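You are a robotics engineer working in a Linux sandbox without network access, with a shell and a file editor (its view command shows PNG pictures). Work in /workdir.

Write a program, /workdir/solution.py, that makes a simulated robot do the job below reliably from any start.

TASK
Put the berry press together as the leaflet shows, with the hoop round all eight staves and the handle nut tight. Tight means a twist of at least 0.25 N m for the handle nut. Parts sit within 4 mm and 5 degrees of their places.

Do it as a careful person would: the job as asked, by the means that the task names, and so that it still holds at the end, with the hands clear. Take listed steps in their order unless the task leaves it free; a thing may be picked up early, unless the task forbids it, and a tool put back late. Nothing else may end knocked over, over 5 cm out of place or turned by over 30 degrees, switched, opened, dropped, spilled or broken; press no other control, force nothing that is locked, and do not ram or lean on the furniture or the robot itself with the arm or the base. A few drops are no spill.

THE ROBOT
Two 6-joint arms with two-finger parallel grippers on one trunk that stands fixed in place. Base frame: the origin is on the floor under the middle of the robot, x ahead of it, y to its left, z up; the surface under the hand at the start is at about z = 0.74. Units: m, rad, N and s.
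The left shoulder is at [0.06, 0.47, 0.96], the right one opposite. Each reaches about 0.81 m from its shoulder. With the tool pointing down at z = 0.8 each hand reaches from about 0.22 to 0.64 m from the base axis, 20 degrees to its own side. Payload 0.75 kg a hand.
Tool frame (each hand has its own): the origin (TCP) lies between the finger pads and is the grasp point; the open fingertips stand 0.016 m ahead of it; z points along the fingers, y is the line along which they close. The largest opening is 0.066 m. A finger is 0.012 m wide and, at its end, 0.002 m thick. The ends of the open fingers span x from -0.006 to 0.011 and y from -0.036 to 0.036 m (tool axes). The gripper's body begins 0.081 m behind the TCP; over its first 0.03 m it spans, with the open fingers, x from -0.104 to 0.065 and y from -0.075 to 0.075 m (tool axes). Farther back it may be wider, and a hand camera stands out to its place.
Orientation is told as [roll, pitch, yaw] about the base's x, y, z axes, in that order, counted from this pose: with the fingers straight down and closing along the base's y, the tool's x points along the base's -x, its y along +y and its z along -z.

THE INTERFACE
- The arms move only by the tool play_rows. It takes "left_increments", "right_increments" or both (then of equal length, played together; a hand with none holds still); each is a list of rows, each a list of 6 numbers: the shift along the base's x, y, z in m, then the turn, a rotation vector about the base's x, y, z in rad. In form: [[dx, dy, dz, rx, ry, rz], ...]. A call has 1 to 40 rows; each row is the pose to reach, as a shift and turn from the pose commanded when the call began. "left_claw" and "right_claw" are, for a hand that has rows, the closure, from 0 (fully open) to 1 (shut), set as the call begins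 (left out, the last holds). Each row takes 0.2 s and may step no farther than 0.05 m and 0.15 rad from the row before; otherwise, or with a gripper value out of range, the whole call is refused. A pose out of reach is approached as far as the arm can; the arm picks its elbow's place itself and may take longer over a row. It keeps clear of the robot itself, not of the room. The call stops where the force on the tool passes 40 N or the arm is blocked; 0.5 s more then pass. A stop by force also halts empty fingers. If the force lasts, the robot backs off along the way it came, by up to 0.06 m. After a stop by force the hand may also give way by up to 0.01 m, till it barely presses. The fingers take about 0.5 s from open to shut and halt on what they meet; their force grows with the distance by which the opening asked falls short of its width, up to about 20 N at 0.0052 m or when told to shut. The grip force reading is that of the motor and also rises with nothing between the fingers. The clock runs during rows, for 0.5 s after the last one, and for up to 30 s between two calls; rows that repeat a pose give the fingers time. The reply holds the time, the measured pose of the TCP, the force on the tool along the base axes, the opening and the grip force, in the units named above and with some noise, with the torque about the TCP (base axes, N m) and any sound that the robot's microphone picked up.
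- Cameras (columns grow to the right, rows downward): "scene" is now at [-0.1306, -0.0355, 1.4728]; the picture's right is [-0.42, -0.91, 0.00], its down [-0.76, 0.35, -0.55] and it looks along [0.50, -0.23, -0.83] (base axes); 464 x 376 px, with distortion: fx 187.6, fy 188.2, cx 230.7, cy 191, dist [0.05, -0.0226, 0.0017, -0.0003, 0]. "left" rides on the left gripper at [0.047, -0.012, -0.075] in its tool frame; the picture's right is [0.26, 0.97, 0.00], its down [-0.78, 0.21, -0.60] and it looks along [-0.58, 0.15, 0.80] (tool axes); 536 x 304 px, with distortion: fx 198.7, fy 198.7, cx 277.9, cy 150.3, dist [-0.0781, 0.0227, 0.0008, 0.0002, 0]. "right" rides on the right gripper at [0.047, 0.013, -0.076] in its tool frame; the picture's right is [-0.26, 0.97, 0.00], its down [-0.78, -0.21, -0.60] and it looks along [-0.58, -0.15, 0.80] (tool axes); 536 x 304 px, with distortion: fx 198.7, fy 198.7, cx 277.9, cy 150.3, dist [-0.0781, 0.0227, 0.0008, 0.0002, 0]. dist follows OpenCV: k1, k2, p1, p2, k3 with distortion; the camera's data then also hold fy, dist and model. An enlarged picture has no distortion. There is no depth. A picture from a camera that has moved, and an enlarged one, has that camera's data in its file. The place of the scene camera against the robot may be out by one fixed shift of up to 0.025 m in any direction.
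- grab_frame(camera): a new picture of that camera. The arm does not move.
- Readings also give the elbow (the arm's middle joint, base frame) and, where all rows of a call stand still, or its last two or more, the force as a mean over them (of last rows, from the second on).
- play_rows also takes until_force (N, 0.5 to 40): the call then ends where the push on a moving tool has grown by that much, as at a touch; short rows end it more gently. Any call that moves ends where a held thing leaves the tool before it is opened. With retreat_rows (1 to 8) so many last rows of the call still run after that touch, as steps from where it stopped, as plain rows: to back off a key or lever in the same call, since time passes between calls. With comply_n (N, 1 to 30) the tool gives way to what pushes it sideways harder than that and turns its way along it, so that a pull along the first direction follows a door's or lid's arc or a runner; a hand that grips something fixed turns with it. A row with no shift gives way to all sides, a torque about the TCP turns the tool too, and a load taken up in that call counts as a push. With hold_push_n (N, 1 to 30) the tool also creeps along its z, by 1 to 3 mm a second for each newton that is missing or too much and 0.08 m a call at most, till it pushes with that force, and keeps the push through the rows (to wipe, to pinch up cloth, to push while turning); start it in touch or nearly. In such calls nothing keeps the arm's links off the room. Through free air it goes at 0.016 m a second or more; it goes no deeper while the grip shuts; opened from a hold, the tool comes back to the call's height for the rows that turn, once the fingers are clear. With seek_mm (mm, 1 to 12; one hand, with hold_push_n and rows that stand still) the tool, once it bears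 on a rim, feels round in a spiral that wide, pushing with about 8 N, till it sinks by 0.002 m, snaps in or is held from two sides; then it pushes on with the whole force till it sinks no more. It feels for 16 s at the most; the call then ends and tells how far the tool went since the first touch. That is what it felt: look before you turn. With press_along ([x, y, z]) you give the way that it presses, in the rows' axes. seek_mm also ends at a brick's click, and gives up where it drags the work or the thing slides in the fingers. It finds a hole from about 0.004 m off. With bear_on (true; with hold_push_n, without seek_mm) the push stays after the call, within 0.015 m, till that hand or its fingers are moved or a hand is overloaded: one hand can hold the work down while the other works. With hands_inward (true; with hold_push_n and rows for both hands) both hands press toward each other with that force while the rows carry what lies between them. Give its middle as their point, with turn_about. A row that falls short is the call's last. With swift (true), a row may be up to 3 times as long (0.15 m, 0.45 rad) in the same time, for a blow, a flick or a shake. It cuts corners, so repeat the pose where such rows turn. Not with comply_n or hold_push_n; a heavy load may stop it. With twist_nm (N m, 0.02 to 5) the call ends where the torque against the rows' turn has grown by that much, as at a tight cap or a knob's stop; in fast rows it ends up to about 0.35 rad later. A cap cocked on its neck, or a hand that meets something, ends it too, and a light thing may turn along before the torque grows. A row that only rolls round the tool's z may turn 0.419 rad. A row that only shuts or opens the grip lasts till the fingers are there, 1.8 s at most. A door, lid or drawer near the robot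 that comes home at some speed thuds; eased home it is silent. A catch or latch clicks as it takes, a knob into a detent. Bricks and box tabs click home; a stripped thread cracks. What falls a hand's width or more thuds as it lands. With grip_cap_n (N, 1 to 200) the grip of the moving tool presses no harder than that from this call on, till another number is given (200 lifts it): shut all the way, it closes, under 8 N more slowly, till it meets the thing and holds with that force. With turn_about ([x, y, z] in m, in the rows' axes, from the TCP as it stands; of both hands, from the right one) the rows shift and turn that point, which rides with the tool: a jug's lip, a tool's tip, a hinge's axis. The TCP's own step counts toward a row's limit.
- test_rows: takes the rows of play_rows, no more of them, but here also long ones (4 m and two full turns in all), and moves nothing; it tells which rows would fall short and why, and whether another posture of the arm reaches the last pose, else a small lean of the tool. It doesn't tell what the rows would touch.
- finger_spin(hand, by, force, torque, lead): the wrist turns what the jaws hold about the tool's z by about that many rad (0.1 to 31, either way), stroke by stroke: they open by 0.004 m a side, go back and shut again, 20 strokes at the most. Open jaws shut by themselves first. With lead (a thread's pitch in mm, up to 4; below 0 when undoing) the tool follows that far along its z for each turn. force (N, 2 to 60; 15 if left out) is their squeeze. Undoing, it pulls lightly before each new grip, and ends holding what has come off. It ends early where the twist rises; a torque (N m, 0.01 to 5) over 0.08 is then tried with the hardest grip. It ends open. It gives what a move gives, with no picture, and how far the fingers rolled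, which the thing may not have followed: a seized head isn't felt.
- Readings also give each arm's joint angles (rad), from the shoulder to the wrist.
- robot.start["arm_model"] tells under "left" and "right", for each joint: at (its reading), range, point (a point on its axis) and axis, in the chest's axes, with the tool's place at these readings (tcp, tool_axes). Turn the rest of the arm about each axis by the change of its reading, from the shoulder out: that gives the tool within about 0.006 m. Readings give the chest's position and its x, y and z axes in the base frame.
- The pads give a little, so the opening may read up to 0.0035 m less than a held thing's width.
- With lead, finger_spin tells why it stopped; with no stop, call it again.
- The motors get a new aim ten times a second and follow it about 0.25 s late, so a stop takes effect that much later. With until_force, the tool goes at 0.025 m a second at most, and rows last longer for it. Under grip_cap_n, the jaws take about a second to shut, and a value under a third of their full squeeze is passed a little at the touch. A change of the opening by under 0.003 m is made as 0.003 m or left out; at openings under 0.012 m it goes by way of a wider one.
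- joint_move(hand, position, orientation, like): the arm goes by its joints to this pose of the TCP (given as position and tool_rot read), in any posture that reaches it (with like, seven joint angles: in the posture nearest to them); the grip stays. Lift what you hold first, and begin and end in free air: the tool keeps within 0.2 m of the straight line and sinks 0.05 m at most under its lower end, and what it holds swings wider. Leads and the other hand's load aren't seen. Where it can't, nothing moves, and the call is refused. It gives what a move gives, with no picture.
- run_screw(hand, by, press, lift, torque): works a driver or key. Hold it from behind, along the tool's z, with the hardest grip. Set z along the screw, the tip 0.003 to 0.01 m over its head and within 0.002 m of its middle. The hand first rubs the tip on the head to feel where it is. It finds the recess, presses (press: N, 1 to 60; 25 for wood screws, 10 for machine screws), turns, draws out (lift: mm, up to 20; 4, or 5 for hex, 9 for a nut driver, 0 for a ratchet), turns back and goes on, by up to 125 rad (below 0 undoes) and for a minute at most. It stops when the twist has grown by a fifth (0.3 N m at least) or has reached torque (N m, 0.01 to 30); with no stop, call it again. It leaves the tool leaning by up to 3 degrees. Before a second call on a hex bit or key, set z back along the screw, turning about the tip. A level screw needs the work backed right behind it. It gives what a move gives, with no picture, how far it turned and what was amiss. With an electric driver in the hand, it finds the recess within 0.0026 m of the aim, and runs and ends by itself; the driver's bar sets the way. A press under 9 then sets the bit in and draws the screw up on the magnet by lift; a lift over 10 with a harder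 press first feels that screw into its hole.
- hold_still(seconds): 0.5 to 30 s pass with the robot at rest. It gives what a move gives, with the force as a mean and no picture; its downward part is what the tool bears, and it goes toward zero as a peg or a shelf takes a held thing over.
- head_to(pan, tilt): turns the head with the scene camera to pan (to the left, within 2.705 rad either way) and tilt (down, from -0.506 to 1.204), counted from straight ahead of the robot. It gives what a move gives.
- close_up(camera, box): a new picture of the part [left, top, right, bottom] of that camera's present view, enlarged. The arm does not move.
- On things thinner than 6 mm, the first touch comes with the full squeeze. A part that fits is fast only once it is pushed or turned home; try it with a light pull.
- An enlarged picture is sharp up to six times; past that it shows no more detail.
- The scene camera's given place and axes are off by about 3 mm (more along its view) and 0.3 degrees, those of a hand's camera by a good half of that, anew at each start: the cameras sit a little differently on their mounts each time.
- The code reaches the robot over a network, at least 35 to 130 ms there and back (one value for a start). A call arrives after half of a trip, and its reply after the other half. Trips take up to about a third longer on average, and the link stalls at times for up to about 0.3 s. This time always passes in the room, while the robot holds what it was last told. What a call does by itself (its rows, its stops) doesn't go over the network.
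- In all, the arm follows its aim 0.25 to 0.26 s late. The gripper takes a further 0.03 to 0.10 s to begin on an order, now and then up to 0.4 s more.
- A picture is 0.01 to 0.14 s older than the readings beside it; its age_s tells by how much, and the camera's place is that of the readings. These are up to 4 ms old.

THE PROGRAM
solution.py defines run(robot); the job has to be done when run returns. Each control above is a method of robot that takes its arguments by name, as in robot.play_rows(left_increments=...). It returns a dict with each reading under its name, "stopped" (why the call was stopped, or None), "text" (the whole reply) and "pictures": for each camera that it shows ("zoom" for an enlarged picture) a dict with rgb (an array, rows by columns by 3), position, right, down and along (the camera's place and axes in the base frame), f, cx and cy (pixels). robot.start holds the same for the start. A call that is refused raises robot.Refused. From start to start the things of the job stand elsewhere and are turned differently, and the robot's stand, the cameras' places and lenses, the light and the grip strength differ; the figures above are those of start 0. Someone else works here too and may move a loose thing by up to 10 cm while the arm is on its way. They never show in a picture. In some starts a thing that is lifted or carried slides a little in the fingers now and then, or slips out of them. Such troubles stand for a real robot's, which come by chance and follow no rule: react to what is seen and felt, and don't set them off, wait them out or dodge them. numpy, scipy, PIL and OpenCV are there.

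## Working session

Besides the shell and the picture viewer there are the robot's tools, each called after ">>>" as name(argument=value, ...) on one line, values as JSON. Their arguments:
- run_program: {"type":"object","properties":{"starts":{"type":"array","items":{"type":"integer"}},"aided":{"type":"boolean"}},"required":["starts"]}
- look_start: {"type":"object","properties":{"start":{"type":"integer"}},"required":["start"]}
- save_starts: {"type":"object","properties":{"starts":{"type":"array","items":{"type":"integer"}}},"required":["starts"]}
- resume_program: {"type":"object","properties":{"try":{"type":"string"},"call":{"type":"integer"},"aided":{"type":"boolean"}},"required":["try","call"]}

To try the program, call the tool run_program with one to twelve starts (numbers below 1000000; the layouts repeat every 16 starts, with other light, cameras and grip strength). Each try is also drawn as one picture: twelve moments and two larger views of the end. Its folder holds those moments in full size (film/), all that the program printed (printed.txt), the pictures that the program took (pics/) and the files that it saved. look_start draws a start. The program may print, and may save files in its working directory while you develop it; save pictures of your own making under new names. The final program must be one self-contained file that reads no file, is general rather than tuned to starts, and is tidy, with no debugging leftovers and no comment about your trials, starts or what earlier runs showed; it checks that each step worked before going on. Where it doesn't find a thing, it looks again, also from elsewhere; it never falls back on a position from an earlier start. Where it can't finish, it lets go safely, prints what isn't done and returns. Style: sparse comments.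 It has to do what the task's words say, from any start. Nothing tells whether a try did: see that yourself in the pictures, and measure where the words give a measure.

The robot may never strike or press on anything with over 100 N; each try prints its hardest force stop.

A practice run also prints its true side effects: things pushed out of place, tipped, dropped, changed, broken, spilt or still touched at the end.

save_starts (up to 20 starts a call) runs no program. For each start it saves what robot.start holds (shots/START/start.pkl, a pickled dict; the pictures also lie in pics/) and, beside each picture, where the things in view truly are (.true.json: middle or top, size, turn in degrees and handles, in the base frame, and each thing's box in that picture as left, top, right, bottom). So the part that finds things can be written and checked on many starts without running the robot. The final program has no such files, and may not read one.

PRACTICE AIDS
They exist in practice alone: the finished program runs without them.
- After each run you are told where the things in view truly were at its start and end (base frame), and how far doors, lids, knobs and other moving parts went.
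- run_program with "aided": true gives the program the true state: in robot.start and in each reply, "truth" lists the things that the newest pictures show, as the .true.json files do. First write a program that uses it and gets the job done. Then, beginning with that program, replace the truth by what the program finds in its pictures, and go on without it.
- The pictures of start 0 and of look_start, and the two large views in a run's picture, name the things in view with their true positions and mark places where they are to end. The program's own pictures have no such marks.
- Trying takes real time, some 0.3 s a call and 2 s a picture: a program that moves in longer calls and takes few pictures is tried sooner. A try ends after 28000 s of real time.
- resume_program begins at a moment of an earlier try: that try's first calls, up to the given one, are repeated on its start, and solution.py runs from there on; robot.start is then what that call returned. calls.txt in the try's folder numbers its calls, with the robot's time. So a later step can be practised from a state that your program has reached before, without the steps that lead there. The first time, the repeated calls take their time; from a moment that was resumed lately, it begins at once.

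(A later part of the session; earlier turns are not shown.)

```bash
cd /workdir; cat src/f_hand.py
```

```text
# ---------------------------------------------------------------- the hands and their cameras

EMPTY = 2 * MM


def camera_pose(picture):
    axes = np.array([picture[k] for k in ("right", "down", "along")]).T
    return pose(picture["position"], Rotation.from_matrix(axes).as_matrix())


def pixels_of(lens, T, points):
    local = apply(inv(T), points)
    return local[:, :2] / local[:, 2:].clip(0.01) * lens["f"] + [lens["cx"], lens["cy"]]


def close_up(robot, camera, pixels, margin):
    size = np.array(robot.start["pictures"][camera]["rgb"].shape[1::-1])
    low, high = (pixels.min(0) - margin).clip(0, size), (pixels.max(0) + margin).clip(0, size)
    half = size / 2 * np.clip(((high - low) / size).max(), 1 / 6, 1)
    middle = ((low + high) / 2).clip(half, size - half)
    return robot.close_up(camera=camera, box=np.r_[middle - half, middle + half].clip(0).tolist())["pictures"]["zoom"]


def corners_of(things):
    return np.vstack([apply(t.T, t.kind.shape.corners) for t in things])


class Hand(Arm):
    def __init__(self, robot, name):
        super().__init__(name)
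        self.robot, self.lens = robot, robot.start["pictures"][name]
        self.slack, self.tint, self.held, self.grasp = np.zeros(6), None, None, None
        self.read(robot.start)
        self.given_mount = self.mount = inv(self.forward(self.q)) @ camera_pose(self.lens)

    def read(self, reply):
        turn = Rotation.from_euler("xyz", reply[self.name + "_tool_rot"]).as_matrix()
        self.q = self.inverse(pose(reply[self.name + "_position"], turn @ DOWN))
        self.gap, self.reply = reply[self.name + "_finger_gap"], reply

    @property
    def tool(self):
        return self.tool_at(self.q)

    @property
    def load(self):
        return Thing(self.held.kind, self.tool @ self.held.T)

    @property
    def foot(self):
        return self.held.T[:3, 3]

    @property
    def fingers(self):
        return [Thing(kind, self.tool @ pose(Y * side * self.gap / 2)) for kind, side in zip(FINGERS, (1, -1))]

    @property
    def limbs(self):
        return self.fingers + [Thing(GRIPPER, self.tool), Thing(FOREARM, pose(self.shift) @ self.links(self.q + self.bias)[0])]

    def play(self, path, opening=None, pressing=False, **options):
        """Follows postures, one a row, aiming past them by the joints' play; tells why it stopped, if it did.

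        While pressing, what the arm falls short by is kept as a push; the next plain move takes it back."""
        start, aims = self.q, [self.q + self.slack]
        slack = self.slack if pressing else self.slack.clip(-1.3 * PLAY, 1.3 * PLAY)
        for before, goal in itertools.pairwise([start, *path]):
            slack = slack + np.clip(3 * (goal - before), np.minimum(0, -0.9 * PLAY - slack), np.maximum(0, 0.9 * PLAY - slack))
            for n in itertools.count(2):
                T = self.forward(between := np.linspace(aims[-1], goal + slack, n))
                if (norm(offset(T[1:], T[:-1]).reshape(-1, 2, 3)) < [0.048, 0.145]).all():
                    break
            aims += list(between[1:])
        if len(aims) > 41 or np.min(path, axis=0)[2] < 0.33:
            raise Trouble(f"the {self.name} arm cannot reach there")
        if opening is not None:
            options[self.name + "_claw"] = float(np.clip(1 - opening / 0.066, 0, 1))
        rows = offset(self.forward(np.array(aims[1:])), self.forward(aims[0]))
        self.read(self.robot.play_rows(**{self.name + "_increments": rows.tolist()}, **options))
        moved = self.q - start
        if self.reply["stopped"]:
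            self.slack = self.slack * ("until_force" in options)
        elif np.abs(path[-1] - start).max() > (0.15 if pressing else 0.06):
            self.slack = slack
        elif pressing:
            self.slack = aims[-1] - self.q
        else:
            self.slack = np.clip(aims[-1] - self.q, -1.3 * PLAY, 1.3 * PLAY)
            self.slack += 0.6 * ramp(np.abs(moved), 0.0015, 0.006) * (np.sign(moved) * PLAY - self.slack)
        return self.reply["stopped"]

    def follow(self, path, opening=None):
        path = np.vstack([path, path[-1:]])
        for part in np.array_split(path, len(path) // 28 + 1):
            if self.play(part, opening):
                raise Trouble(f"the {self.name} arm was stopped on its way: {self.reply['stopped']}")
            if norm(offset(self.tool, self.tool_at(part[-1]))[:3]) > 0.04:
                raise Trouble(f"the {self.name} arm fell short")

    def slide(self, T, speed=0.05, **options):
        """Moves the tool in a straight line."""
        step = offset(T, self.tool)
        n = min(30, int(max(norm(step[:3]) / speed / 0.2, norm(step[3:]) / 0.1)) + 1)
        return self.play(self.joints(nudged(self.tool, np.outer(np.arange(1, n + 1) / n, step))), **options)

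    def miss(self, T, point):
        return (apply(self.tool, point) - apply(T, point))[0]

    def servo(self, T, point=TIP, within=(0.7, 0.7, 1.0)):
        """Corrects the tool until a point that rides with it lies within so many mm of its place, asking less with each try."""
        for lenience in 1 + (np.arange(10) / 5) ** 2:
            if max(norm(self.miss(T, point) / within) / MM, norm(offset(self.tool, T)[3:]) / (0.9 * DEG)) < lenience or self.play([self.joints(T)]):
                return

    def approach(self, T):
        """Covers the last stretch to a pose in short steps, unless the fingers are held back twice running."""
        way, held_back = unit(-self.miss(T, TIP)), 0
        while (left := -self.miss(T, TIP) @ way) > 3 * MM:
            rest = max(0, left - 8 * MM)
            stopped = self.slide(pose(-way * rest) @ T, pressing=True)
            held_back = (held_back + left - rest) * (-self.miss(T, TIP) @ way > left - 1.5 * MM)
            if stopped or held_back > 12 * MM:
                raise Trouble("the fingers met something on their way")

    def feel(self, T, point, force, speed=0.025, patience=2):
        """Goes toward a pose until it is there or is held back; tells how far the point still has to go."""
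        way = unit(-self.miss(T, point))

        def left():
            return -self.miss(T, point) @ way

        def gives():
            """A short plain push, which takes up the joints' friction: that would pass for a touch."""
            before = left()
            self.slide(pose(-way * max(0, before - 3 * MM)) @ T, pressing=True)
            return before - left() > 1.3 * MM

        gives()
        for _ in range(25):
            before = left()
            if before < 2 * MM or not self.slide(T, speed, until_force=force, pressing=True) and left() < 3 * MM:
                break
            if before - left() < 4 * MM < left() + 2 * MM and not any(gives() for _ in range(patience)):
                break
        return left()

    def grip(self, opening):
        self.play([self.q] * 3, opening)

    def take(self, T, grasp):
        self.approach(T)
        self.servo(T, within=(1, 1, 1.2))
        self.grip(0)
        if not grasp.fits(self.gap):
            raise Trouble("the fingers missed their grip")
        self.grasp = grasp

    def lower(self, aim, beyond, force):
        """Lowers the load until it bears on something; tells how far above its aim it is."""
        self.feel(raised(aim, -beyond), self.foot, force)
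        return self.miss(aim, self.foot)[2]

    def let_go(self, opening=None):
        thing, self.held = self.held and self.load, None
        self.grip(opening or self.grasp.loose)
        self.slide(backed(self.tool, BACK[-1]))
        return thing

    def withdraw(self):
        """Loosens the fingers and backs them away from whatever they are near."""
        self.grip(min(0.066, self.gap + 6 * MM))
        for away in (backed(self.tool, 0.04), raised(self.tool, 0.04)):
            if np.isfinite(self.strain(self.joints(away), 0.15)):
                return self.slide(away)

    def look(self, points, margin=14):
        picture = close_up(self.robot, self.name, pixels_of(self.lens, self.tool @ self.mount, points), margin)
        self.q = self.inverse(camera_pose(picture) @ inv(self.given_mount))
        view = View(picture["rgb"], self.tool @ self.mount, picture["f"], (picture["cx"], picture["cy"]), self.fingers, self.tint)
        self.tint = view.tint if self.tint is None else self.tint
        return view


class Head:
    """The scene camera, turned to the table."""

    def __init__(self, robot):
        robot.head_to(pan=-0.2, tilt=0.92)
        self.robot, self.lens = robot, robot.grab_frame(camera="scene")["pictures"]["scene"]
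        self.correction, self.tint = np.eye(4), None

    def overview(self, blockers):
        grid = np.mgrid[ZONE[0, 0]:ZONE[1, 0]:20j, ZONE[0, 1]:ZONE[1, 1]:40j, TABLE:TABLE + 0.06:2j].reshape(3, -1).T
        pixels = pixels_of(self.lens, camera_pose(self.lens), grid)
        tile = np.array(self.lens["rgb"].shape[1::-1]) / 5.9
        cells, counts = np.unique((pixels - pixels.min(0)) // tile, axis=0, return_counts=True)
        boxes = [pixels] + [pixels.min(0) + tile * [cell, cell + 1] for cell in cells[counts > 12]]
        pictures = [close_up(self.robot, "scene", corners, 4) for corners in boxes]
        rgb, f, centre = mosaic(pictures)
        view = View(rgb, self.correction @ camera_pose(pictures[0]), f, centre, blockers)
        self.tint = view.tint
        return view

    def look(self, points, blockers, margin=6):
        picture = close_up(self.robot, "scene", pixels_of(self.lens, self.correction @ camera_pose(self.lens), points), margin)
        return View(picture["rgb"], self.correction @ camera_pose(picture), picture["f"], (picture["cx"], picture["cy"]), blockers, self.tint)


class Calibration:
    """Finds the arms' joint errors, the cameras' mounts and the scene's shift from sightings of the base."""

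    SPREAD = np.r_[np.array([20, 20, 8]) * MM, 0.5 * DEG, np.tile(np.r_[[2.5 * DEG] * 6, [1.5 * MM] * 3, [0.2 * DEG] * 3], 2)]

    def __init__(self, hands, base):
        self.hands, self.surveyed, self.x = hands, base, np.zeros(len(self.SPREAD))
        self.sightings = {hand: [] for hand in hands}

    def add(self, hand, view, fit, base):
        noise = inv(fit.info + prior(50, 10)) + inv(prior(0.4, 0.12, view.T, fit.pivot))
        middle = inv(base) @ pose(fit.pivot)
        self.sightings[hand].append((hand.q, inv(view.T) @ fit.motion @ pose(fit.pivot), middle, np.linalg.cholesky(inv(noise)).T))
        self.x = least_squares(self.misfit, self.x, loss="soft_l1", f_scale=2.5, max_nfev=12).x
        self.misfit(self.x)

    def misfit(self, x):
        errors = x * self.SPREAD
        self.base, misfits = self.surveyed @ spin(Z, errors[3]), [x]
        for hand, own in zip(self.hands, errors[4:].reshape(2, 12)):
            hand.shift, hand.bias, hand.mount = errors[:3], own[:6], nudged(hand.given_mount, own[6:])
            if self.sightings[hand]:
                q, seen, middle, weight = map(np.array, zip(*self.sightings[hand]))
                misfits.append((weight @ offset(hand.tool_at(q) @ hand.mount @ seen, self.base @ middle)[..., None]).ravel())
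        return np.concatenate(misfits)


def sight_base(view, base, others):
    """Fits the base in a view whose own pose may be far out; gives the fit and the pose it started from."""
    red = cv2.morphologyEx((view.colour("red") > 0.5).astype(np.uint8), cv2.MORPH_CLOSE, np.ones((5, 5)))
    labels = cv2.connectedComponents(red)[1]
    if not labels.any():
        return None, base
    patch = ndimage.binary_fill_holes(labels == np.bincount(labels[labels > 0]).argmax())
    tries, random = [], np.random.default_rng(0)
    for k in range(12):
        T = base @ pose(R=rot(random.normal(0, [2.5, 2.5, 4]) * DEG * (k > 0)))
        for _ in range(3 * (k != 1)):
            shown = view.mask([Thing(BASE, T)]) > view.mask(view.blockers + others)
            if shown.any():
                middle = T[:3, 3] + Z * 0.04
                pixel = view.project(middle) + (np.argwhere(patch).mean(0) - np.argwhere(shown).mean(0))[::-1]
                depth = view.f / view.scale(middle) * np.clip(shown.sum() / patch.sum(), 0.8, 1.25) ** 0.5
                T = pose(apply(view.T, np.r_[(pixel - view.centre) / view.f, 1] * depth)[0] - middle) @ T
        for reaches in ((7, 5, 3.5, 2.5, 1.5), (3, 2, 1.3, 0.8)):
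            start, fit = T, Fit([view], press_at(T), prior(10, 4), reaches, others=others)
            T = fit.motion @ T
        tries.append((fit, start))
        if fit.support > 0.8:
            break
    return max(tries, key=lambda t: t[0].support)


def lookouts(hand, target, distances, terrain, floor):
    """Postures from which a hand's camera has a point in clear view."""
    random = np.random.default_rng(0)
    n, to = 1500, target - hand.shoulder
    R = (spin(Z, np.arctan2(to[1], to[0]) + random.uniform(-1.2, 1.2, n)) @ spin(Y, random.uniform(-1.2, 0.2, n))
         @ pose(R=DOWN) @ spin(Z, random.uniform(-2.5, 2.5, n)))
    ahead = hand.mount[:3, 3] + np.outer(random.uniform(*distances, n), unit(np.array([-0.3, -5 * hand.mount[1, 3], 1])))
    q = hand.joints(pose(target) @ R @ pose(-ahead))
    q = q[hand.strain(q) < 1.5]
    points = hand.body(q, hand_points(0.066)[::3])
    roomy = np.min([terrain.clearance(points + shift * 0.03) for shift in (X, Y, -Y)], axis=0) >= 20
    return q[roomy & (points[..., 2].min(1) > floor)]
```

```bash
cd /workdir; cat src/g_job.py
```

```text
# ---------------------------------------------------------------- the job

FLOOR, POCKET_TOP, NUT_HOME, SCREW_TOP = 35.5, 55, 193.5, 210
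PITCH, KNOBS = 2 * MM, np.array([40.5, 0, 14.3]) * MM
TIGHT = 0.85  # N m as read at the wrist, whose friction accounts for up to half of it
STACK = [(SLEEVE, 70), (DISC, 28), (SPACER, 18), (SPACER, 18), (HEAD, 16), (RING, 8)]
ROUND_SEARCH = [(0, 0), (0, 0), (3, 0), (-3, 0), (0, 3), (0, -3), (4, 4), (-4, 4), (-4, -4), (4, -4)]
SEARCH = {STAVE: [(0, 0), (0, 2), (0, -2), (2, 0), (-2, 0), (0, 4), (0, -4), (2, 2), (-2, -2), (2, -2), (-2, 2), (0, 0)]}
SLIPS = sorted(itertools.product((0, 5.5, -4, 11), (0, 5, -5, 11, -11, 18, -18, 27, -27)), key=np.linalg.norm)
ELBOW_ROOM = Kind("room for a hand", Shape([drum(90, 0, 1)], step=0.05))


def leaflet_steps(base):
    """The leaflet's steps, each a kind and its seats."""

    def seat(z, mouth, top, yaw=0, out=0):
        return Site(base @ spin(Z, yaw * DEG) @ pose(np.array([out, 0, z]) * MM), mouth=(mouth - z) * MM, entry=(top + 20 - z) * MM)

    levels = FLOOR + np.cumsum([0] + [height for _, height in STACK[:-1]])
    stack = [(kind, [seat(z, SCREW_TOP, SCREW_TOP)]) for (kind, _), z in zip(STACK, levels)]
    staves = [(STAVE, [seat(FLOOR, POCKET_TOP, POCKET_TOP, yaw, 58) for yaw in yaws]) for yaws in ((90, 45, 0, 315), (135, 180, 225, 270))]
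    hoop = (HOOP, [seat(FLOOR + 80, FLOOR + 100, SCREW_TOP, 90)])
    return stack[:1] + staves + [hoop] + stack[1:] + [(NUT, [seat(SCREW_TOP - 4, SCREW_TOP, SCREW_TOP)])]


class Job:
    def __init__(self, robot):
        self.robot, self.head = robot, Head(robot)
        self.hands = [Hand(robot, name) for name in ("left", "right")]
        self.press, self.fixed, self.loose, self.placed = [], [], [], []
        self.area, self.steps, self.doubts, self.setbacks = np.zeros((0, 2)), [], [], []
        self.early_moves, self.twists, self.tight = 6, 0, False

    @property
    def things(self):
        return self.press + self.fixed + self.placed + self.loose

    @property
    def limbs(self):
        return [limb for hand in self.hands for limb in hand.limbs]

    # ------------------------------------------------------------ moving

    def travel(self, hand, goal, opening=None):
        self.park(*(other for other in self.hands if other is not hand))
        self.drive(hand, goal, opening)

    def drive(self, hand, goal, opening=None):
        carried = hand_points(max(hand.gap, opening or 0))
        if hand.held:
            carried = np.vstack([carried, apply(hand.held.T, hand.held.kind.shape.points[::2])])
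        hand.follow(route(hand, hand.q, goal, carried, Terrain(self.things)), opening)

    def park(self, *hands):
        for hand in hands:
            if np.abs(hand.q - hand.park).max() > 0.1:
                self.drive(hand, hand.park)

    # ------------------------------------------------------------ looking

    def get_bearings(self):
        """Finds the base, the leaflet and the parts, then has each hand look at the base from all round."""
        self.park(*self.hands)
        for _ in range(3):
            view = self.head.overview(self.limbs)
            seen = find_base(view)
            if seen is not None:
                break
        else:
            raise Trouble("the press's base is not to be seen")
        base = pose(np.r_[seen[:2, 3], TABLE], rot(Z * heading(seen)))
        self.head.correction = base @ inv(seen)
        view.T = self.head.correction @ view.T
        self.press = press_at(base)
        self.fixed = [thing for thing in [find_leaflet(view, base)] if thing]
        self.note(discover(view, (RACK, PEG) + PARTS, self.things))
        self.calibration = Calibration(self.hands, base)
        for hand in self.hands:
            self.calibrate(hand)
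        self.press = press_at(self.calibration.base)
        self.steps = leaflet_steps(self.calibration.base)
        self.search()

    def calibrate(self, hand):
        base = self.press[0]
        options = lookouts(hand, base.centre + Z * 0.03, (0.22, 0.45), Terrain(self.things), TABLE + 0.2)
        visited, good = [hand.q], 0
        while good < 7:
            if len(visited) > 14 or not len(options):
                raise Trouble(f"the {hand.name} hand cannot make out the base")
            apart = norm((options[:, None] - np.array(visited)) * [2, 2, 1.5, 1.2, 1.2, 0.7]).min(1)
            visited.append(options[(apart * np.exp(-0.08 * norm(options - hand.q))).argmax()])
            self.travel(hand, visited[-1])
            hand.grip(0.066)
            view = hand.look(corners_of(self.press), 20 if good else 60)
            fit, start = sight_base(view, base.T, self.loose if good > 2 else [])
            if fit and fit.support > 0.68 and fit.seen > 200:
                self.calibration.add(hand, view, fit, start)
                good += 1

    def note(self, found):
        self.fixed += [t for t in found if t.kind not in PARTS]
        self.loose += [t for t in found if t.kind in PARTS]
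        corners = corners_of(self.loose + self.press)[:, :2]
        self.area = np.vstack([self.area, corners, corners * [0, 1] + [self.press[0].T[0, 3] - 0.205, 0]])

    def sighted(self, view, thing, reaches):
        return settle(view, thing, [t for t in self.things if t is not thing], reaches, prior([6, 6, 2], [0.5, 0.5, 10]))

    def refit(self, view, thing, reaches):
        """Updates a loose thing from a view that bears it out; gives what the view shows."""
        seen = self.sighted(view, thing, reaches)
        if seen.score > 0.55 and seen.shown > 0.3:
            thing.T, thing.rise = seen.T, seen.rise
        return seen

    def survey(self):
        """Forgets the loose parts that are no longer where they were, and finds them anew."""
        self.park(*self.hands)
        view = self.head.overview(self.limbs)
        for thing in list(self.loose):
            seen = self.sighted(view, thing, (3, 2, 1.3, 0.8))
            if seen.shown > 0.4 and (seen.score < 0.55 or norm(offset(seen.T, thing.T) * [1, 1, 1, 0, 0, 0.03]) > 6 * MM):
                self.loose.remove(thing)
        self.note(discover(view, PARTS, self.things))
        self.search()

    def search(self):
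        """Looks over the table with the hands' cameras until all parts are known."""
        for y, x in itertools.product((0.3, 0.05, -0.2, -0.5, -0.8), (0.33, 0.58)):
            if all(sum(t.kind is kind for t in self.things) >= kind.count for kind in PARTS):
                return
            hand, target = self.hands[y < 0], np.array([x, y, TABLE])
            options = lookouts(hand, target, (0.3, 0.45), Terrain(self.things), TABLE + 0.22)
            if len(options):
                steep = (hand.tool_at(options) @ hand.mount)[:, 2, 3] - 0.03 * norm(options - hand.q)
                self.travel(hand, options[steep.argmax()], 0.066)
                self.note(discover(hand.look(target + drum(0.2, 0, 0.08)), PARTS, self.things))

    def sight_press(self, view, others=()):
        """The correction that takes the press to where a view has it."""
        belief = prior(1.2, 0.3, view.T, self.press[0].centre)
        fit = Fit([view], self.press + self.placed, belief, (3, 2, 1.3, 0.8), others=self.loose + list(others))
        return fit.motion if fit.support > 0.5 and fit.seen > 40 else np.eye(4)

    def local_fix(self, hand):
        return self.sight_press(hand.look(corners_of(self.press)), [hand.load] if hand.held else [])

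    def scene_of_press(self, others=()):
        view = self.head.look(corners_of(self.press + list(others)), self.limbs)
        view.T = inv(self.sight_press(view, others)) @ view.T
        return view

    def see_load(self, hand, *views):
        """Sees how the part lies in the fingers, allowing for a slip only where the pictures demand it."""
        views = [hand.look(corners_of([hand.load]), 18), *views]
        load, pads = hand.load, hand.tool @ pose(TIP / 2)
        down = pads[:3, 1] * pads[2, 1] - Z

        def fitted(T, reaches, shift, turn):
            belief = prior([shift, 0.7, shift], [0.6, turn, 0.8], pads, apply(T, load.kind.shape.centre)[0])
            fit = Fit(views, [Thing(load.kind, T)], belief, reaches, others=self.press + self.placed)
            return (fit.support * fit.seen + 4) / (fit.seen + 8) * (fit.seen > 0), fit.motion @ T

        support, T = fitted(load.T, (2.5, 1.5, 1, 0.8), 1.2, 0.8)
        needed = support + 0.06
        for drop, turn in SLIPS:
            if support > (0.87 if abs(drop) + abs(turn) < 7 else 0.8):
                break
            slipped = fitted(pose(down * drop * MM) @ pads @ spin(Y, turn * DEG) @ inv(pads) @ load.T, (4, 2.5, 1.5, 1, 0.8), 2, 3)
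            if slipped[0] > needed:
                needed, (support, T) = slipped[0] + 0.01, slipped
        if support > 0.45:
            hand.held.T = inv(hand.tool) @ T
        return support

    def check_load(self, hand, *views):
        name = hand.held.kind.name
        if hand.gap < EMPTY:
            raise Trouble(f"the {name} slipped out of the fingers")
        if not hand.grasp.fits(hand.gap) or self.see_load(hand, *views) <= 0.45:
            raise Trouble(f"the {name} does not lie in the fingers as it should")

    def look_at_work(self, hand):
        """Checks the load over the press from two sides; gives the correction of the press's place for this hand."""
        local, view = self.local_fix(hand), self.scene_of_press([hand.load])
        view.T = local @ view.T
        self.check_load(hand, view)
        return local

    # ------------------------------------------------------------ picking and placing

    def pick(self, move):
        hand, grasp, thing, skew = move.arm, move.grasp, move.source.thing, move.source.skew
        turn = spin(Z, skew * DEG) @ move.turn
        on_part = turn @ grasp.T

        def opening():
            costs = room_to_take(hand, thing.T @ on_part, grasp, skew, Terrain([t for t in self.things if t is not thing]))
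            if np.isinf(costs).all():
                raise Trouble(f"there is no room for the fingers at the {thing.kind.name}")
            return grasp.wide(skew, list(SPARE)[costs.argmin()])

        self.travel(hand, hand.joints(backed(thing.T @ on_part, BACK[-1])), opening())
        hand.servo(backed(thing.T @ on_part, BACK[-1]), within=(3, 3, 3))
        view = hand.look(np.vstack([corners_of([thing]), thing.centre + circle(0.07, 0, 8)]))
        if self.refit(view, thing, (7, 5, 3, 2, 1.3, 0.8)).score < 0.55:
            self.loose.remove(thing)
            self.note(discover(view, PARTS, self.things))
            raise Trouble(f"the {thing.kind.name} is not where it was")
        for other in self.loose:
            if other is not thing and norm(other.centre - thing.centre) < 0.15:
                self.refit(view, other, (4, 2.5, 1.5, 1))
        near = backed(raised(thing.T, thing.rise) @ on_part, 0.025)
        hand.slide(near, opening=opening())
        hand.servo(near, within=(1.5, 1.5, 3))
        if self.refit(hand.look(corners_of([thing])), thing, (3, 2, 1.3, 0.8)).score < 0.3:
            raise Trouble(f"the {thing.kind.name} has been moved")
        T = raised(thing.T, thing.rise)
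        hand.take(T @ on_part, grasp)
        self.loose.remove(thing)
        hand.held = Thing(thing.kind, grasp.closed_on(inv(hand.tool) @ T @ turn))
        hand.slide(raised(hand.tool, move.source.entry))
        self.check_load(hand)

    def best_turn(self, hand, sites):
        """Of the poses that the load may have at these sites, the easiest one to give it as it lies in the fingers."""
        places = np.array([site.T for site in sites])[:, None] @ spin(Z, SYMMETRY.get(hand.held.kind, ROUND))
        tools, terrain = raised(places @ inv(hand.held.T), 3 * MM), terrain_at(sites[0], hand.held.kind, self.things)
        costs = reach_cost(hand, tools, sites[0].entry, 0.12) + [[site.cost] for site in sites]
        best, least = None, np.inf
        for k in zip(*np.unravel_index(np.argsort(costs, axis=None), costs.shape)):
            if costs[k] >= least:
                break
            if (cost := costs[k] + room_cost(hand, tools[k], hand.grasp.loose, terrain, 0.5)) < least:
                best, least = k, cost
        if best is None:
            raise Trouble(f"the {hand.held.kind.name} cannot be set down as it is held")
        return sites[best[0]], places[best]

    def carry(self, hand, site):
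        """Brings the load over a site; gives the pose it is to have there, and that pose as this hand has it."""
        for _ in range(4):
            place, held = self.best_turn(hand, [site])[1], hand.held.T
            self.travel(hand, hand.joints(raised(place @ inv(held), site.entry)))
            if site.rest is None:
                local = self.look_at_work(hand)
            else:
                local = np.eye(4)
                self.check_load(hand)
            if norm(offset(hand.held.T, held)[3:]) < 4 * DEG:
                return place, local @ place
        raise Trouble(f"the {hand.held.kind.name} keeps turning in the fingers")

    def put_down(self, hand, site):
        aim = self.carry(hand, site)[1] @ inv(hand.held.T)
        hand.slide(raised(aim, 0.011))
        hand.servo(raised(aim, 0.009), hand.foot, (2, 2, 2))
        if hand.lower(aim, 0.007, 5) > 7 * MM:
            raise Trouble("something is in the way on the table")
        self.leave(hand, site)

    def leave(self, hand, site):
        thing = hand.let_go(hand.grasp.wide())
        self.loose.append(laid(thing.kind, thing.T, site.rest))

    def insert(self, hand, site):
        """Tries the load at the mouth of its seat, a little to one side each time it is held up, then lowers it home."""
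        kind = hand.held.kind
        for aside in SEARCH.get(kind, ROUND_SEARCH):
            seat, seen = self.carry(hand, site)
            aim = seen @ pose(np.r_[aside, 0] * MM) @ inv(hand.held.T)
            hand.slide(raised(aim, site.mouth + 0.005))
            hand.servo(raised(aim, site.mouth + 0.003), hand.foot, (0.7, 0.7, 1.8))
            if kind is NUT or hand.feel(raised(aim, site.mouth - 0.012), hand.foot, 6, 0.012, 1) < 4 * MM:
                if hand.lower(seen @ inv(hand.held.T), 0.004, 7) < (2.5 if kind is NUT else 4) * MM:
                    self.see_load(hand)
                    if (hand.load.T - seen)[2, 3] < 6 * MM:
                        hand.let_go()
                        return Thing(kind, seat)
            hand.slide(raised(aim, site.entry))
        raise Trouble(f"the {kind.name} does not go in")

    def put_on_hoop(self, hand, site):
        """Lowers the hoop over the staves' tongues to just above their shoulders, and lets it go there."""
        for _ in range(4):
            seat, seen = self.carry(hand, site)
            hand.slide(raised(seen @ inv(hand.held.T), site.mouth + 0.012))
            aim = self.look_at_work(hand) @ seat @ inv(hand.held.T)
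            hand.servo(raised(aim, site.mouth + 0.004), hand.foot, (0.7, 0.7, 1.8))
            hand.slide(raised(aim, site.mouth - 0.003), 0.015)
            past_tongue = pose(seat[:3, 0] * 2 * MM) @ aim
            hand.servo(raised(past_tongue, site.mouth - 0.005), hand.foot, (0.8, 0.8, 1.5))
            if hand.feel(raised(past_tongue, 0.005), hand.foot, 7, 0.012, 1) < 3 * MM and self.centre_hoop(hand, seat):
                hand.let_go(hand.grasp.width + 6 * MM)
                return Thing(HOOP, seat)
            hand.slide(raised(aim, site.entry))
        raise Trouble("the hoop does not go over the staves")

    def centre_hoop(self, hand, seat):
        """Draws the hoop's free side against the tongues, so that it cannot miss the narrow shoulders; tells whether it lies so."""
        for lenience in 1 + (np.arange(12) / 12) ** 2:
            goal = self.look_at_work(hand) @ seat @ pose(np.array([1.2, 0, 1.3]) * MM)
            error = offset(inv(goal) @ hand.load.T, np.eye(4))
            if norm(error / [1.3 * MM, 0.9 * MM, 1.5 * MM, 2 * DEG, 2 * DEG, 2 * DEG]) < lenience:
                return True
            hand.servo(goal @ inv(hand.held.T), hand.foot)
        return False

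    # ------------------------------------------------------------ the nut

    def find_nut(self):
        """The nut's pose on the screw, and how far it still has to go down."""
        self.park(*self.hands)
        self.placed = [t for t in self.placed if t.kind is not NUT]
        home = raised(self.press[0].T, NUT_HOME * MM)
        view, tries = self.scene_of_press([Thing(NUT, raised(home, 6 * MM))]), []
        for height, yaw in itertools.product((1, 6, 11), ROUND[:12]):
            T = raised(home, height * MM) @ spin(Z, yaw)
            fit = Fit([view], [Thing(NUT, T)], prior([0.4, 0.4, 5], [0.3, 0.3, 10]), (4, 2.5, 1.5, 1, 0.7), others=self.press + self.placed)
            tries.append((fit.support, fit.motion @ T))
        support, T = max(tries, key=lambda t: t[0])
        self.nut_support = support
        if support < 0.45:
            raise Trouble("the handle nut is not to be seen on the screw")
        gap = (T - home)[2, 3]
        self.placed.append(Thing(NUT, pose(home[:3, 3] + Z * gap, rot(Z * heading(T)))))
        return self.placed[-1].T, gap

    def crank(self, nut, angle):
        """Runs the nut down by pushing one of its knobs round with the shut fingertips."""
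        turned = np.r_[np.arange(0, angle + 75 * DEG, 10 * DEG), angle + 75 * DEG, angle + 55 * DEG]
        tips = (nut @ spin(Z, np.pi / 2 - turned) @ np.r_[KNOBS, 1])[:, :3] - np.outer(turned / (2 * np.pi) * PITCH, Z)
        terrain, options = Terrain(self.fixed), []
        for hand, lean, flip in itertools.product(self.hands, LEANS, (1, -1)):
            inward = unit((hand.shoulder - nut[:3, 3]) * [1, 1, 0])
            tools = pose(tips) @ backed(Grasp(0, np.cross(Z, inward), 0 * X, inward, lean, flip).T, -0.009)
            lap = tools[:36:3]
            options.append(((reach_cost(hand, lap, 0.04) + room_cost(hand, lap, 0, terrain)).max() + lean / 30, hand, tools))
        cost, hand, tools = min(options, key=lambda option: option[0])
        if not np.isfinite(cost):
            raise Trouble("the handle is out of reach")
        self.travel(hand, hand.joints(raised(tools[0], 0.045)), 0)
        hand.servo(raised(tools[0], 0.025), within=(2, 2, 3))
        hand.approach(tools[0])
        hand.follow(hand.joints(tools[1:]))
        hand.slide(raised(hand.tool, 0.04))

    def twist(self, nut):
        """Turns the nut by its hub as far as one grip allows; tells whether it came tight."""
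        turned = np.arange(57) * 6 * DEG
        helix = pose(np.outer(-turned / (2 * np.pi) * PITCH, Z)) @ spin(Z, -turned)
        terrain, options = Terrain(self.fixed), []
        for hand, grasp, half in itertools.product(self.hands, GRASPS[NUT], HALF):
            tools = nut @ spin(Z, half) @ helix @ grasp.T
            costs = reach_cost(hand, tools, 0.0)
            smooth = np.r_[True, np.abs(np.diff(hand.joints(tools), axis=0)).max(1) < 0.3]
            n = np.cumprod(smooth & (costs < 9)).sum()
            if n > 7 and np.isfinite(room_cost(hand, tools[:n:4], grasp.wide(), terrain)).all():
                options.append((costs[:n].mean() + grasp.cost - 2 * np.log(n), hand, grasp, tools[:n]))
        if not options:
            self.crank(nut, 45 * DEG)
            return False
        _, hand, grasp, tools = min(options, key=lambda option: option[0])
        self.travel(hand, hand.joints(backed(tools[0], BACK[-1])), grasp.wide())
        hand.slide(backed(tools[0], 0.025))
        tools = self.local_fix(hand) @ tools
        hand.servo(backed(tools[0], 0.025), within=(1.5, 1.5, 3))
        hand.take(tools[0], grasp)
        path, torque, gingerly = hand.joints(tools @ inv(tools[0]) @ hand.tool)[1:], 0.0, False
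        while len(path) and torque < TIGHT:
            if gingerly:
                hand.play(path[:1], pressing=True)
                path = path[1:]
            else:
                gingerly = hand.play(path[:12], twist_nm=0.3)
                path = path[norm(path - hand.q).argmin() + 1 if gingerly else 12:]
            torque = hand.reply[hand.name + "_torque"][2]
            gingerly = gingerly or torque > 0.35
        hand.let_go()
        return torque >= TIGHT

    def tighten(self):
        self.twists += 1
        nut, gap = self.find_nut()
        if gap > 1.5 * MM:
            self.crank(nut, (gap - 0.3 * MM) / PITCH * 2 * np.pi)
        else:
            self.tight = self.twist(nut)

    # ------------------------------------------------------------ deciding

    def difficulty(self, kind, sites, things):
        return plan(self.hands, kind, sites, sites, things)[0] / 2

    def built_before(self, kind):
        """The parts still to be fitted that may stand on the press by the time one of this kind has its turn."""
        last = max(k for k, step in enumerate(self.steps) if step[0] is kind)
        return [Thing(k, seat.T) for k, seats in self.steps[:last + (kind is STAVE)] for seat in seats]

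    def seats_for(self, kind):
        """The seats to fill next: the hardest one first, where its neighbours would get in the way."""
        seats = next(seats for k, seats in self.steps if k is kind and seats)
        if kind is NUT:
            return [Site(seats[0].T @ turn, mouth=seats[0].mouth, entry=seats[0].entry) for turn in spin(Z, ROUND[:12])]
        if len(seats) > 1:
            built = self.press + self.placed
            costs = [self.difficulty(kind, [seat], built + [Thing(kind, s.T) for s in seats if s is not seat]) for seat in seats]
            if max(costs) > 2.5:
                return [seats[np.argmax(costs)]]
        return list(seats)

    def best_move(self, candidates, seats, things):
        kind, sources = candidates[0].kind, [site for thing in candidates for site in sites_of(thing)]
        cost, move = plan(self.hands, kind, sources, seats, things, doubts=self.doubts)
        if cost > REGRASP + 1.5:
            spots = free_spots(kind, {0} | {t.rest for t in candidates if t.rest}, things, self.area, self.hands)
            cost, move = plan(self.hands, kind, sources, seats, things, spots, doubts=self.doubts)
        return cost, move

    def aside(self, thing, avoid=()):
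        """A move to a spot from which the thing can be fetched when its turn comes."""
        kind = thing.kind
        later = self.built_before(kind) + [Thing(ELBOW_ROOM, pose(t.centre * [1, 1, 0] + Z * TABLE)) for t in avoid]
        spots = free_spots(kind, {0, thing.rest or 0}, self.things + later, self.area, self.hands)
        if spots and any(k is kind and seats for k, seats in self.steps):
            seats = [Site(seat.T, entry=seat.entry) for k, seats in self.steps if k is kind for seat in seats] if kind is STAVE else self.seats_for(kind)
            return plan(self.hands, kind, sites_of(thing), seats, self.things, spots, later, self.doubts)[1]

    def clearing_move(self, candidates):
        """A move that takes away a part that keeps the hands from one of these."""
        def freed(pair):
            return self.difficulty(pair[0].kind, sites_of(pair[0]), [t for t in self.things if t is not pair[1]]), norm(pair[0].centre - pair[1].centre)

        pairs = [(t, o) for t in candidates for o in self.loose if o is not t and norm(o.centre - t.centre) < 0.2]
        for thing, other in sorted(pairs, key=freed)[:4]:
            move = self.aside(other, [thing])
            if move:
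                return move

    def early_move(self):
        """A move that fetches a part while the press does not yet bar the way to it."""
        for thing in self.loose:
            sites, fixed = sites_of(thing), self.press + self.fixed + self.placed
            later = self.difficulty(thing.kind, sites, fixed + self.built_before(thing.kind))
            if later > 6 and self.difficulty(thing.kind, sites, fixed) < later - 3:
                move = self.aside(thing) or self.clearing_move([thing])
                if move:
                    return move

    def next_move(self, kind):
        candidates, seats = [t for t in self.loose if t.kind is kind], self.seats_for(kind)
        if not candidates:
            raise Trouble(f"no {kind.name} is to be seen")
        cost, move = self.best_move(candidates, seats, self.things)
        if cost > 16:
            clear = [t for t in self.things if t not in self.loose]
            if self.best_move(candidates, seats, clear)[0] < cost - 4:
                move = self.clearing_move(candidates) or move
        if move is None:
            raise Trouble(f"no {kind.name} is within reach")
        move.cost = cost
        return move

    # ------------------------------------------------------------ going on

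    def advance(self):
        """Makes the next move of the leaflet's first step that is not yet done."""
        if any(t.kind is NUT for t in self.loose):
            self.steps[-1] = leaflet_steps(self.press[0].T)[-1]
        kind, seats = next((step for step in self.steps if step[1]), (None, None))
        if kind is None:
            return self.tighten()
        move = self.early_move() if kind is STAVE and self.early_moves else None
        self.early_moves = self.early_moves - 1 if move else self.early_moves * (kind is not STAVE)
        move = move or self.next_move(kind)
        self.doubts.append((move.arm, move.grasp))
        self.pick(move)
        if move.target.rest is not None:
            self.put_down(move.arm, move.target)
        else:
            self.placed.append((self.put_on_hoop if kind is HOOP else self.insert)(move.arm, move.target))
            seats.remove(move.target if move.target in seats else seats[0])
            self.setbacks.clear()
        self.doubts.pop()

    def put_back(self, hand):
        """Sets the load down on a free spot by feel; just as it hangs, if it cannot be given a way to rest."""
        kind, hanging = hand.held.kind, pose(R=DOWN) @ hand.held.T
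        spots = free_spots(kind, range(len(kind.rests)), self.things, self.area, [hand])
        if not spots:
            raise Trouble("there is no room on the table")
        height = TABLE + max(TIP[2], -apply(hanging, kind.shape.corners)[:, 2].min())
        spots += [Site(pose([*spot.T[:2, 3], height]) @ spin(Z, yaw) @ hanging, 0, cost=8) for yaw, spot in enumerate(spots)]
        for spot in spots:
            spot.cost += 1.5 * spot.rest + 4 * norm(spot.T[:3, 3] - self.press[0].centre)
        spot, place = self.best_turn(hand, spots)
        self.travel(hand, hand.joints(raised(place @ inv(hand.held.T), 0.04)))
        hand.lower(place @ inv(hand.held.T), 0.012, 5)
        self.leave(hand, spot)

    def free_hands(self):
        reply = self.robot.hold_still(seconds=0.5)
        for hand in self.hands:
            hand.read(reply)
            if hand.held and hand.gap > EMPTY:
                self.put_back(hand)
            elif np.abs(hand.q - hand.park).max() > 0.1:
                hand.held = None
                hand.withdraw()
        self.park(*self.hands)

    def undone(self):
        if not self.steps:
            return ["nothing has been fitted"]
        return [f"{len(seats)} x {kind.name} not fitted" for kind, seats in self.steps if seats] + ["the handle nut is not tight"] * (not self.tight)


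def run(robot):
    job, tidy = Job(robot), True
    for _ in range(90):
        if job.tight or job.twists > 15 or len(job.setbacks) > 9:
            break
        try:
            if not tidy:
                job.free_hands()
                if job.steps:
                    job.survey()
                tidy = True
            job.advance() if job.steps else job.get_bearings()
        except (Trouble, robot.Refused) as setback:
            job.setbacks.append(setback)
            tidy = False
    try:
        job.free_hands()
    except (Trouble, robot.Refused) as setback:
        print(f"The hands could not be taken clear: {setback}.")
    if job.undone():
        print(f"Not done: {'; '.join(job.undone())}." + "".join(f" Last setback: {s}." for s in job.setbacks[-1:]))
    else:
        print("The press is together and its handle nut is tight.")
```

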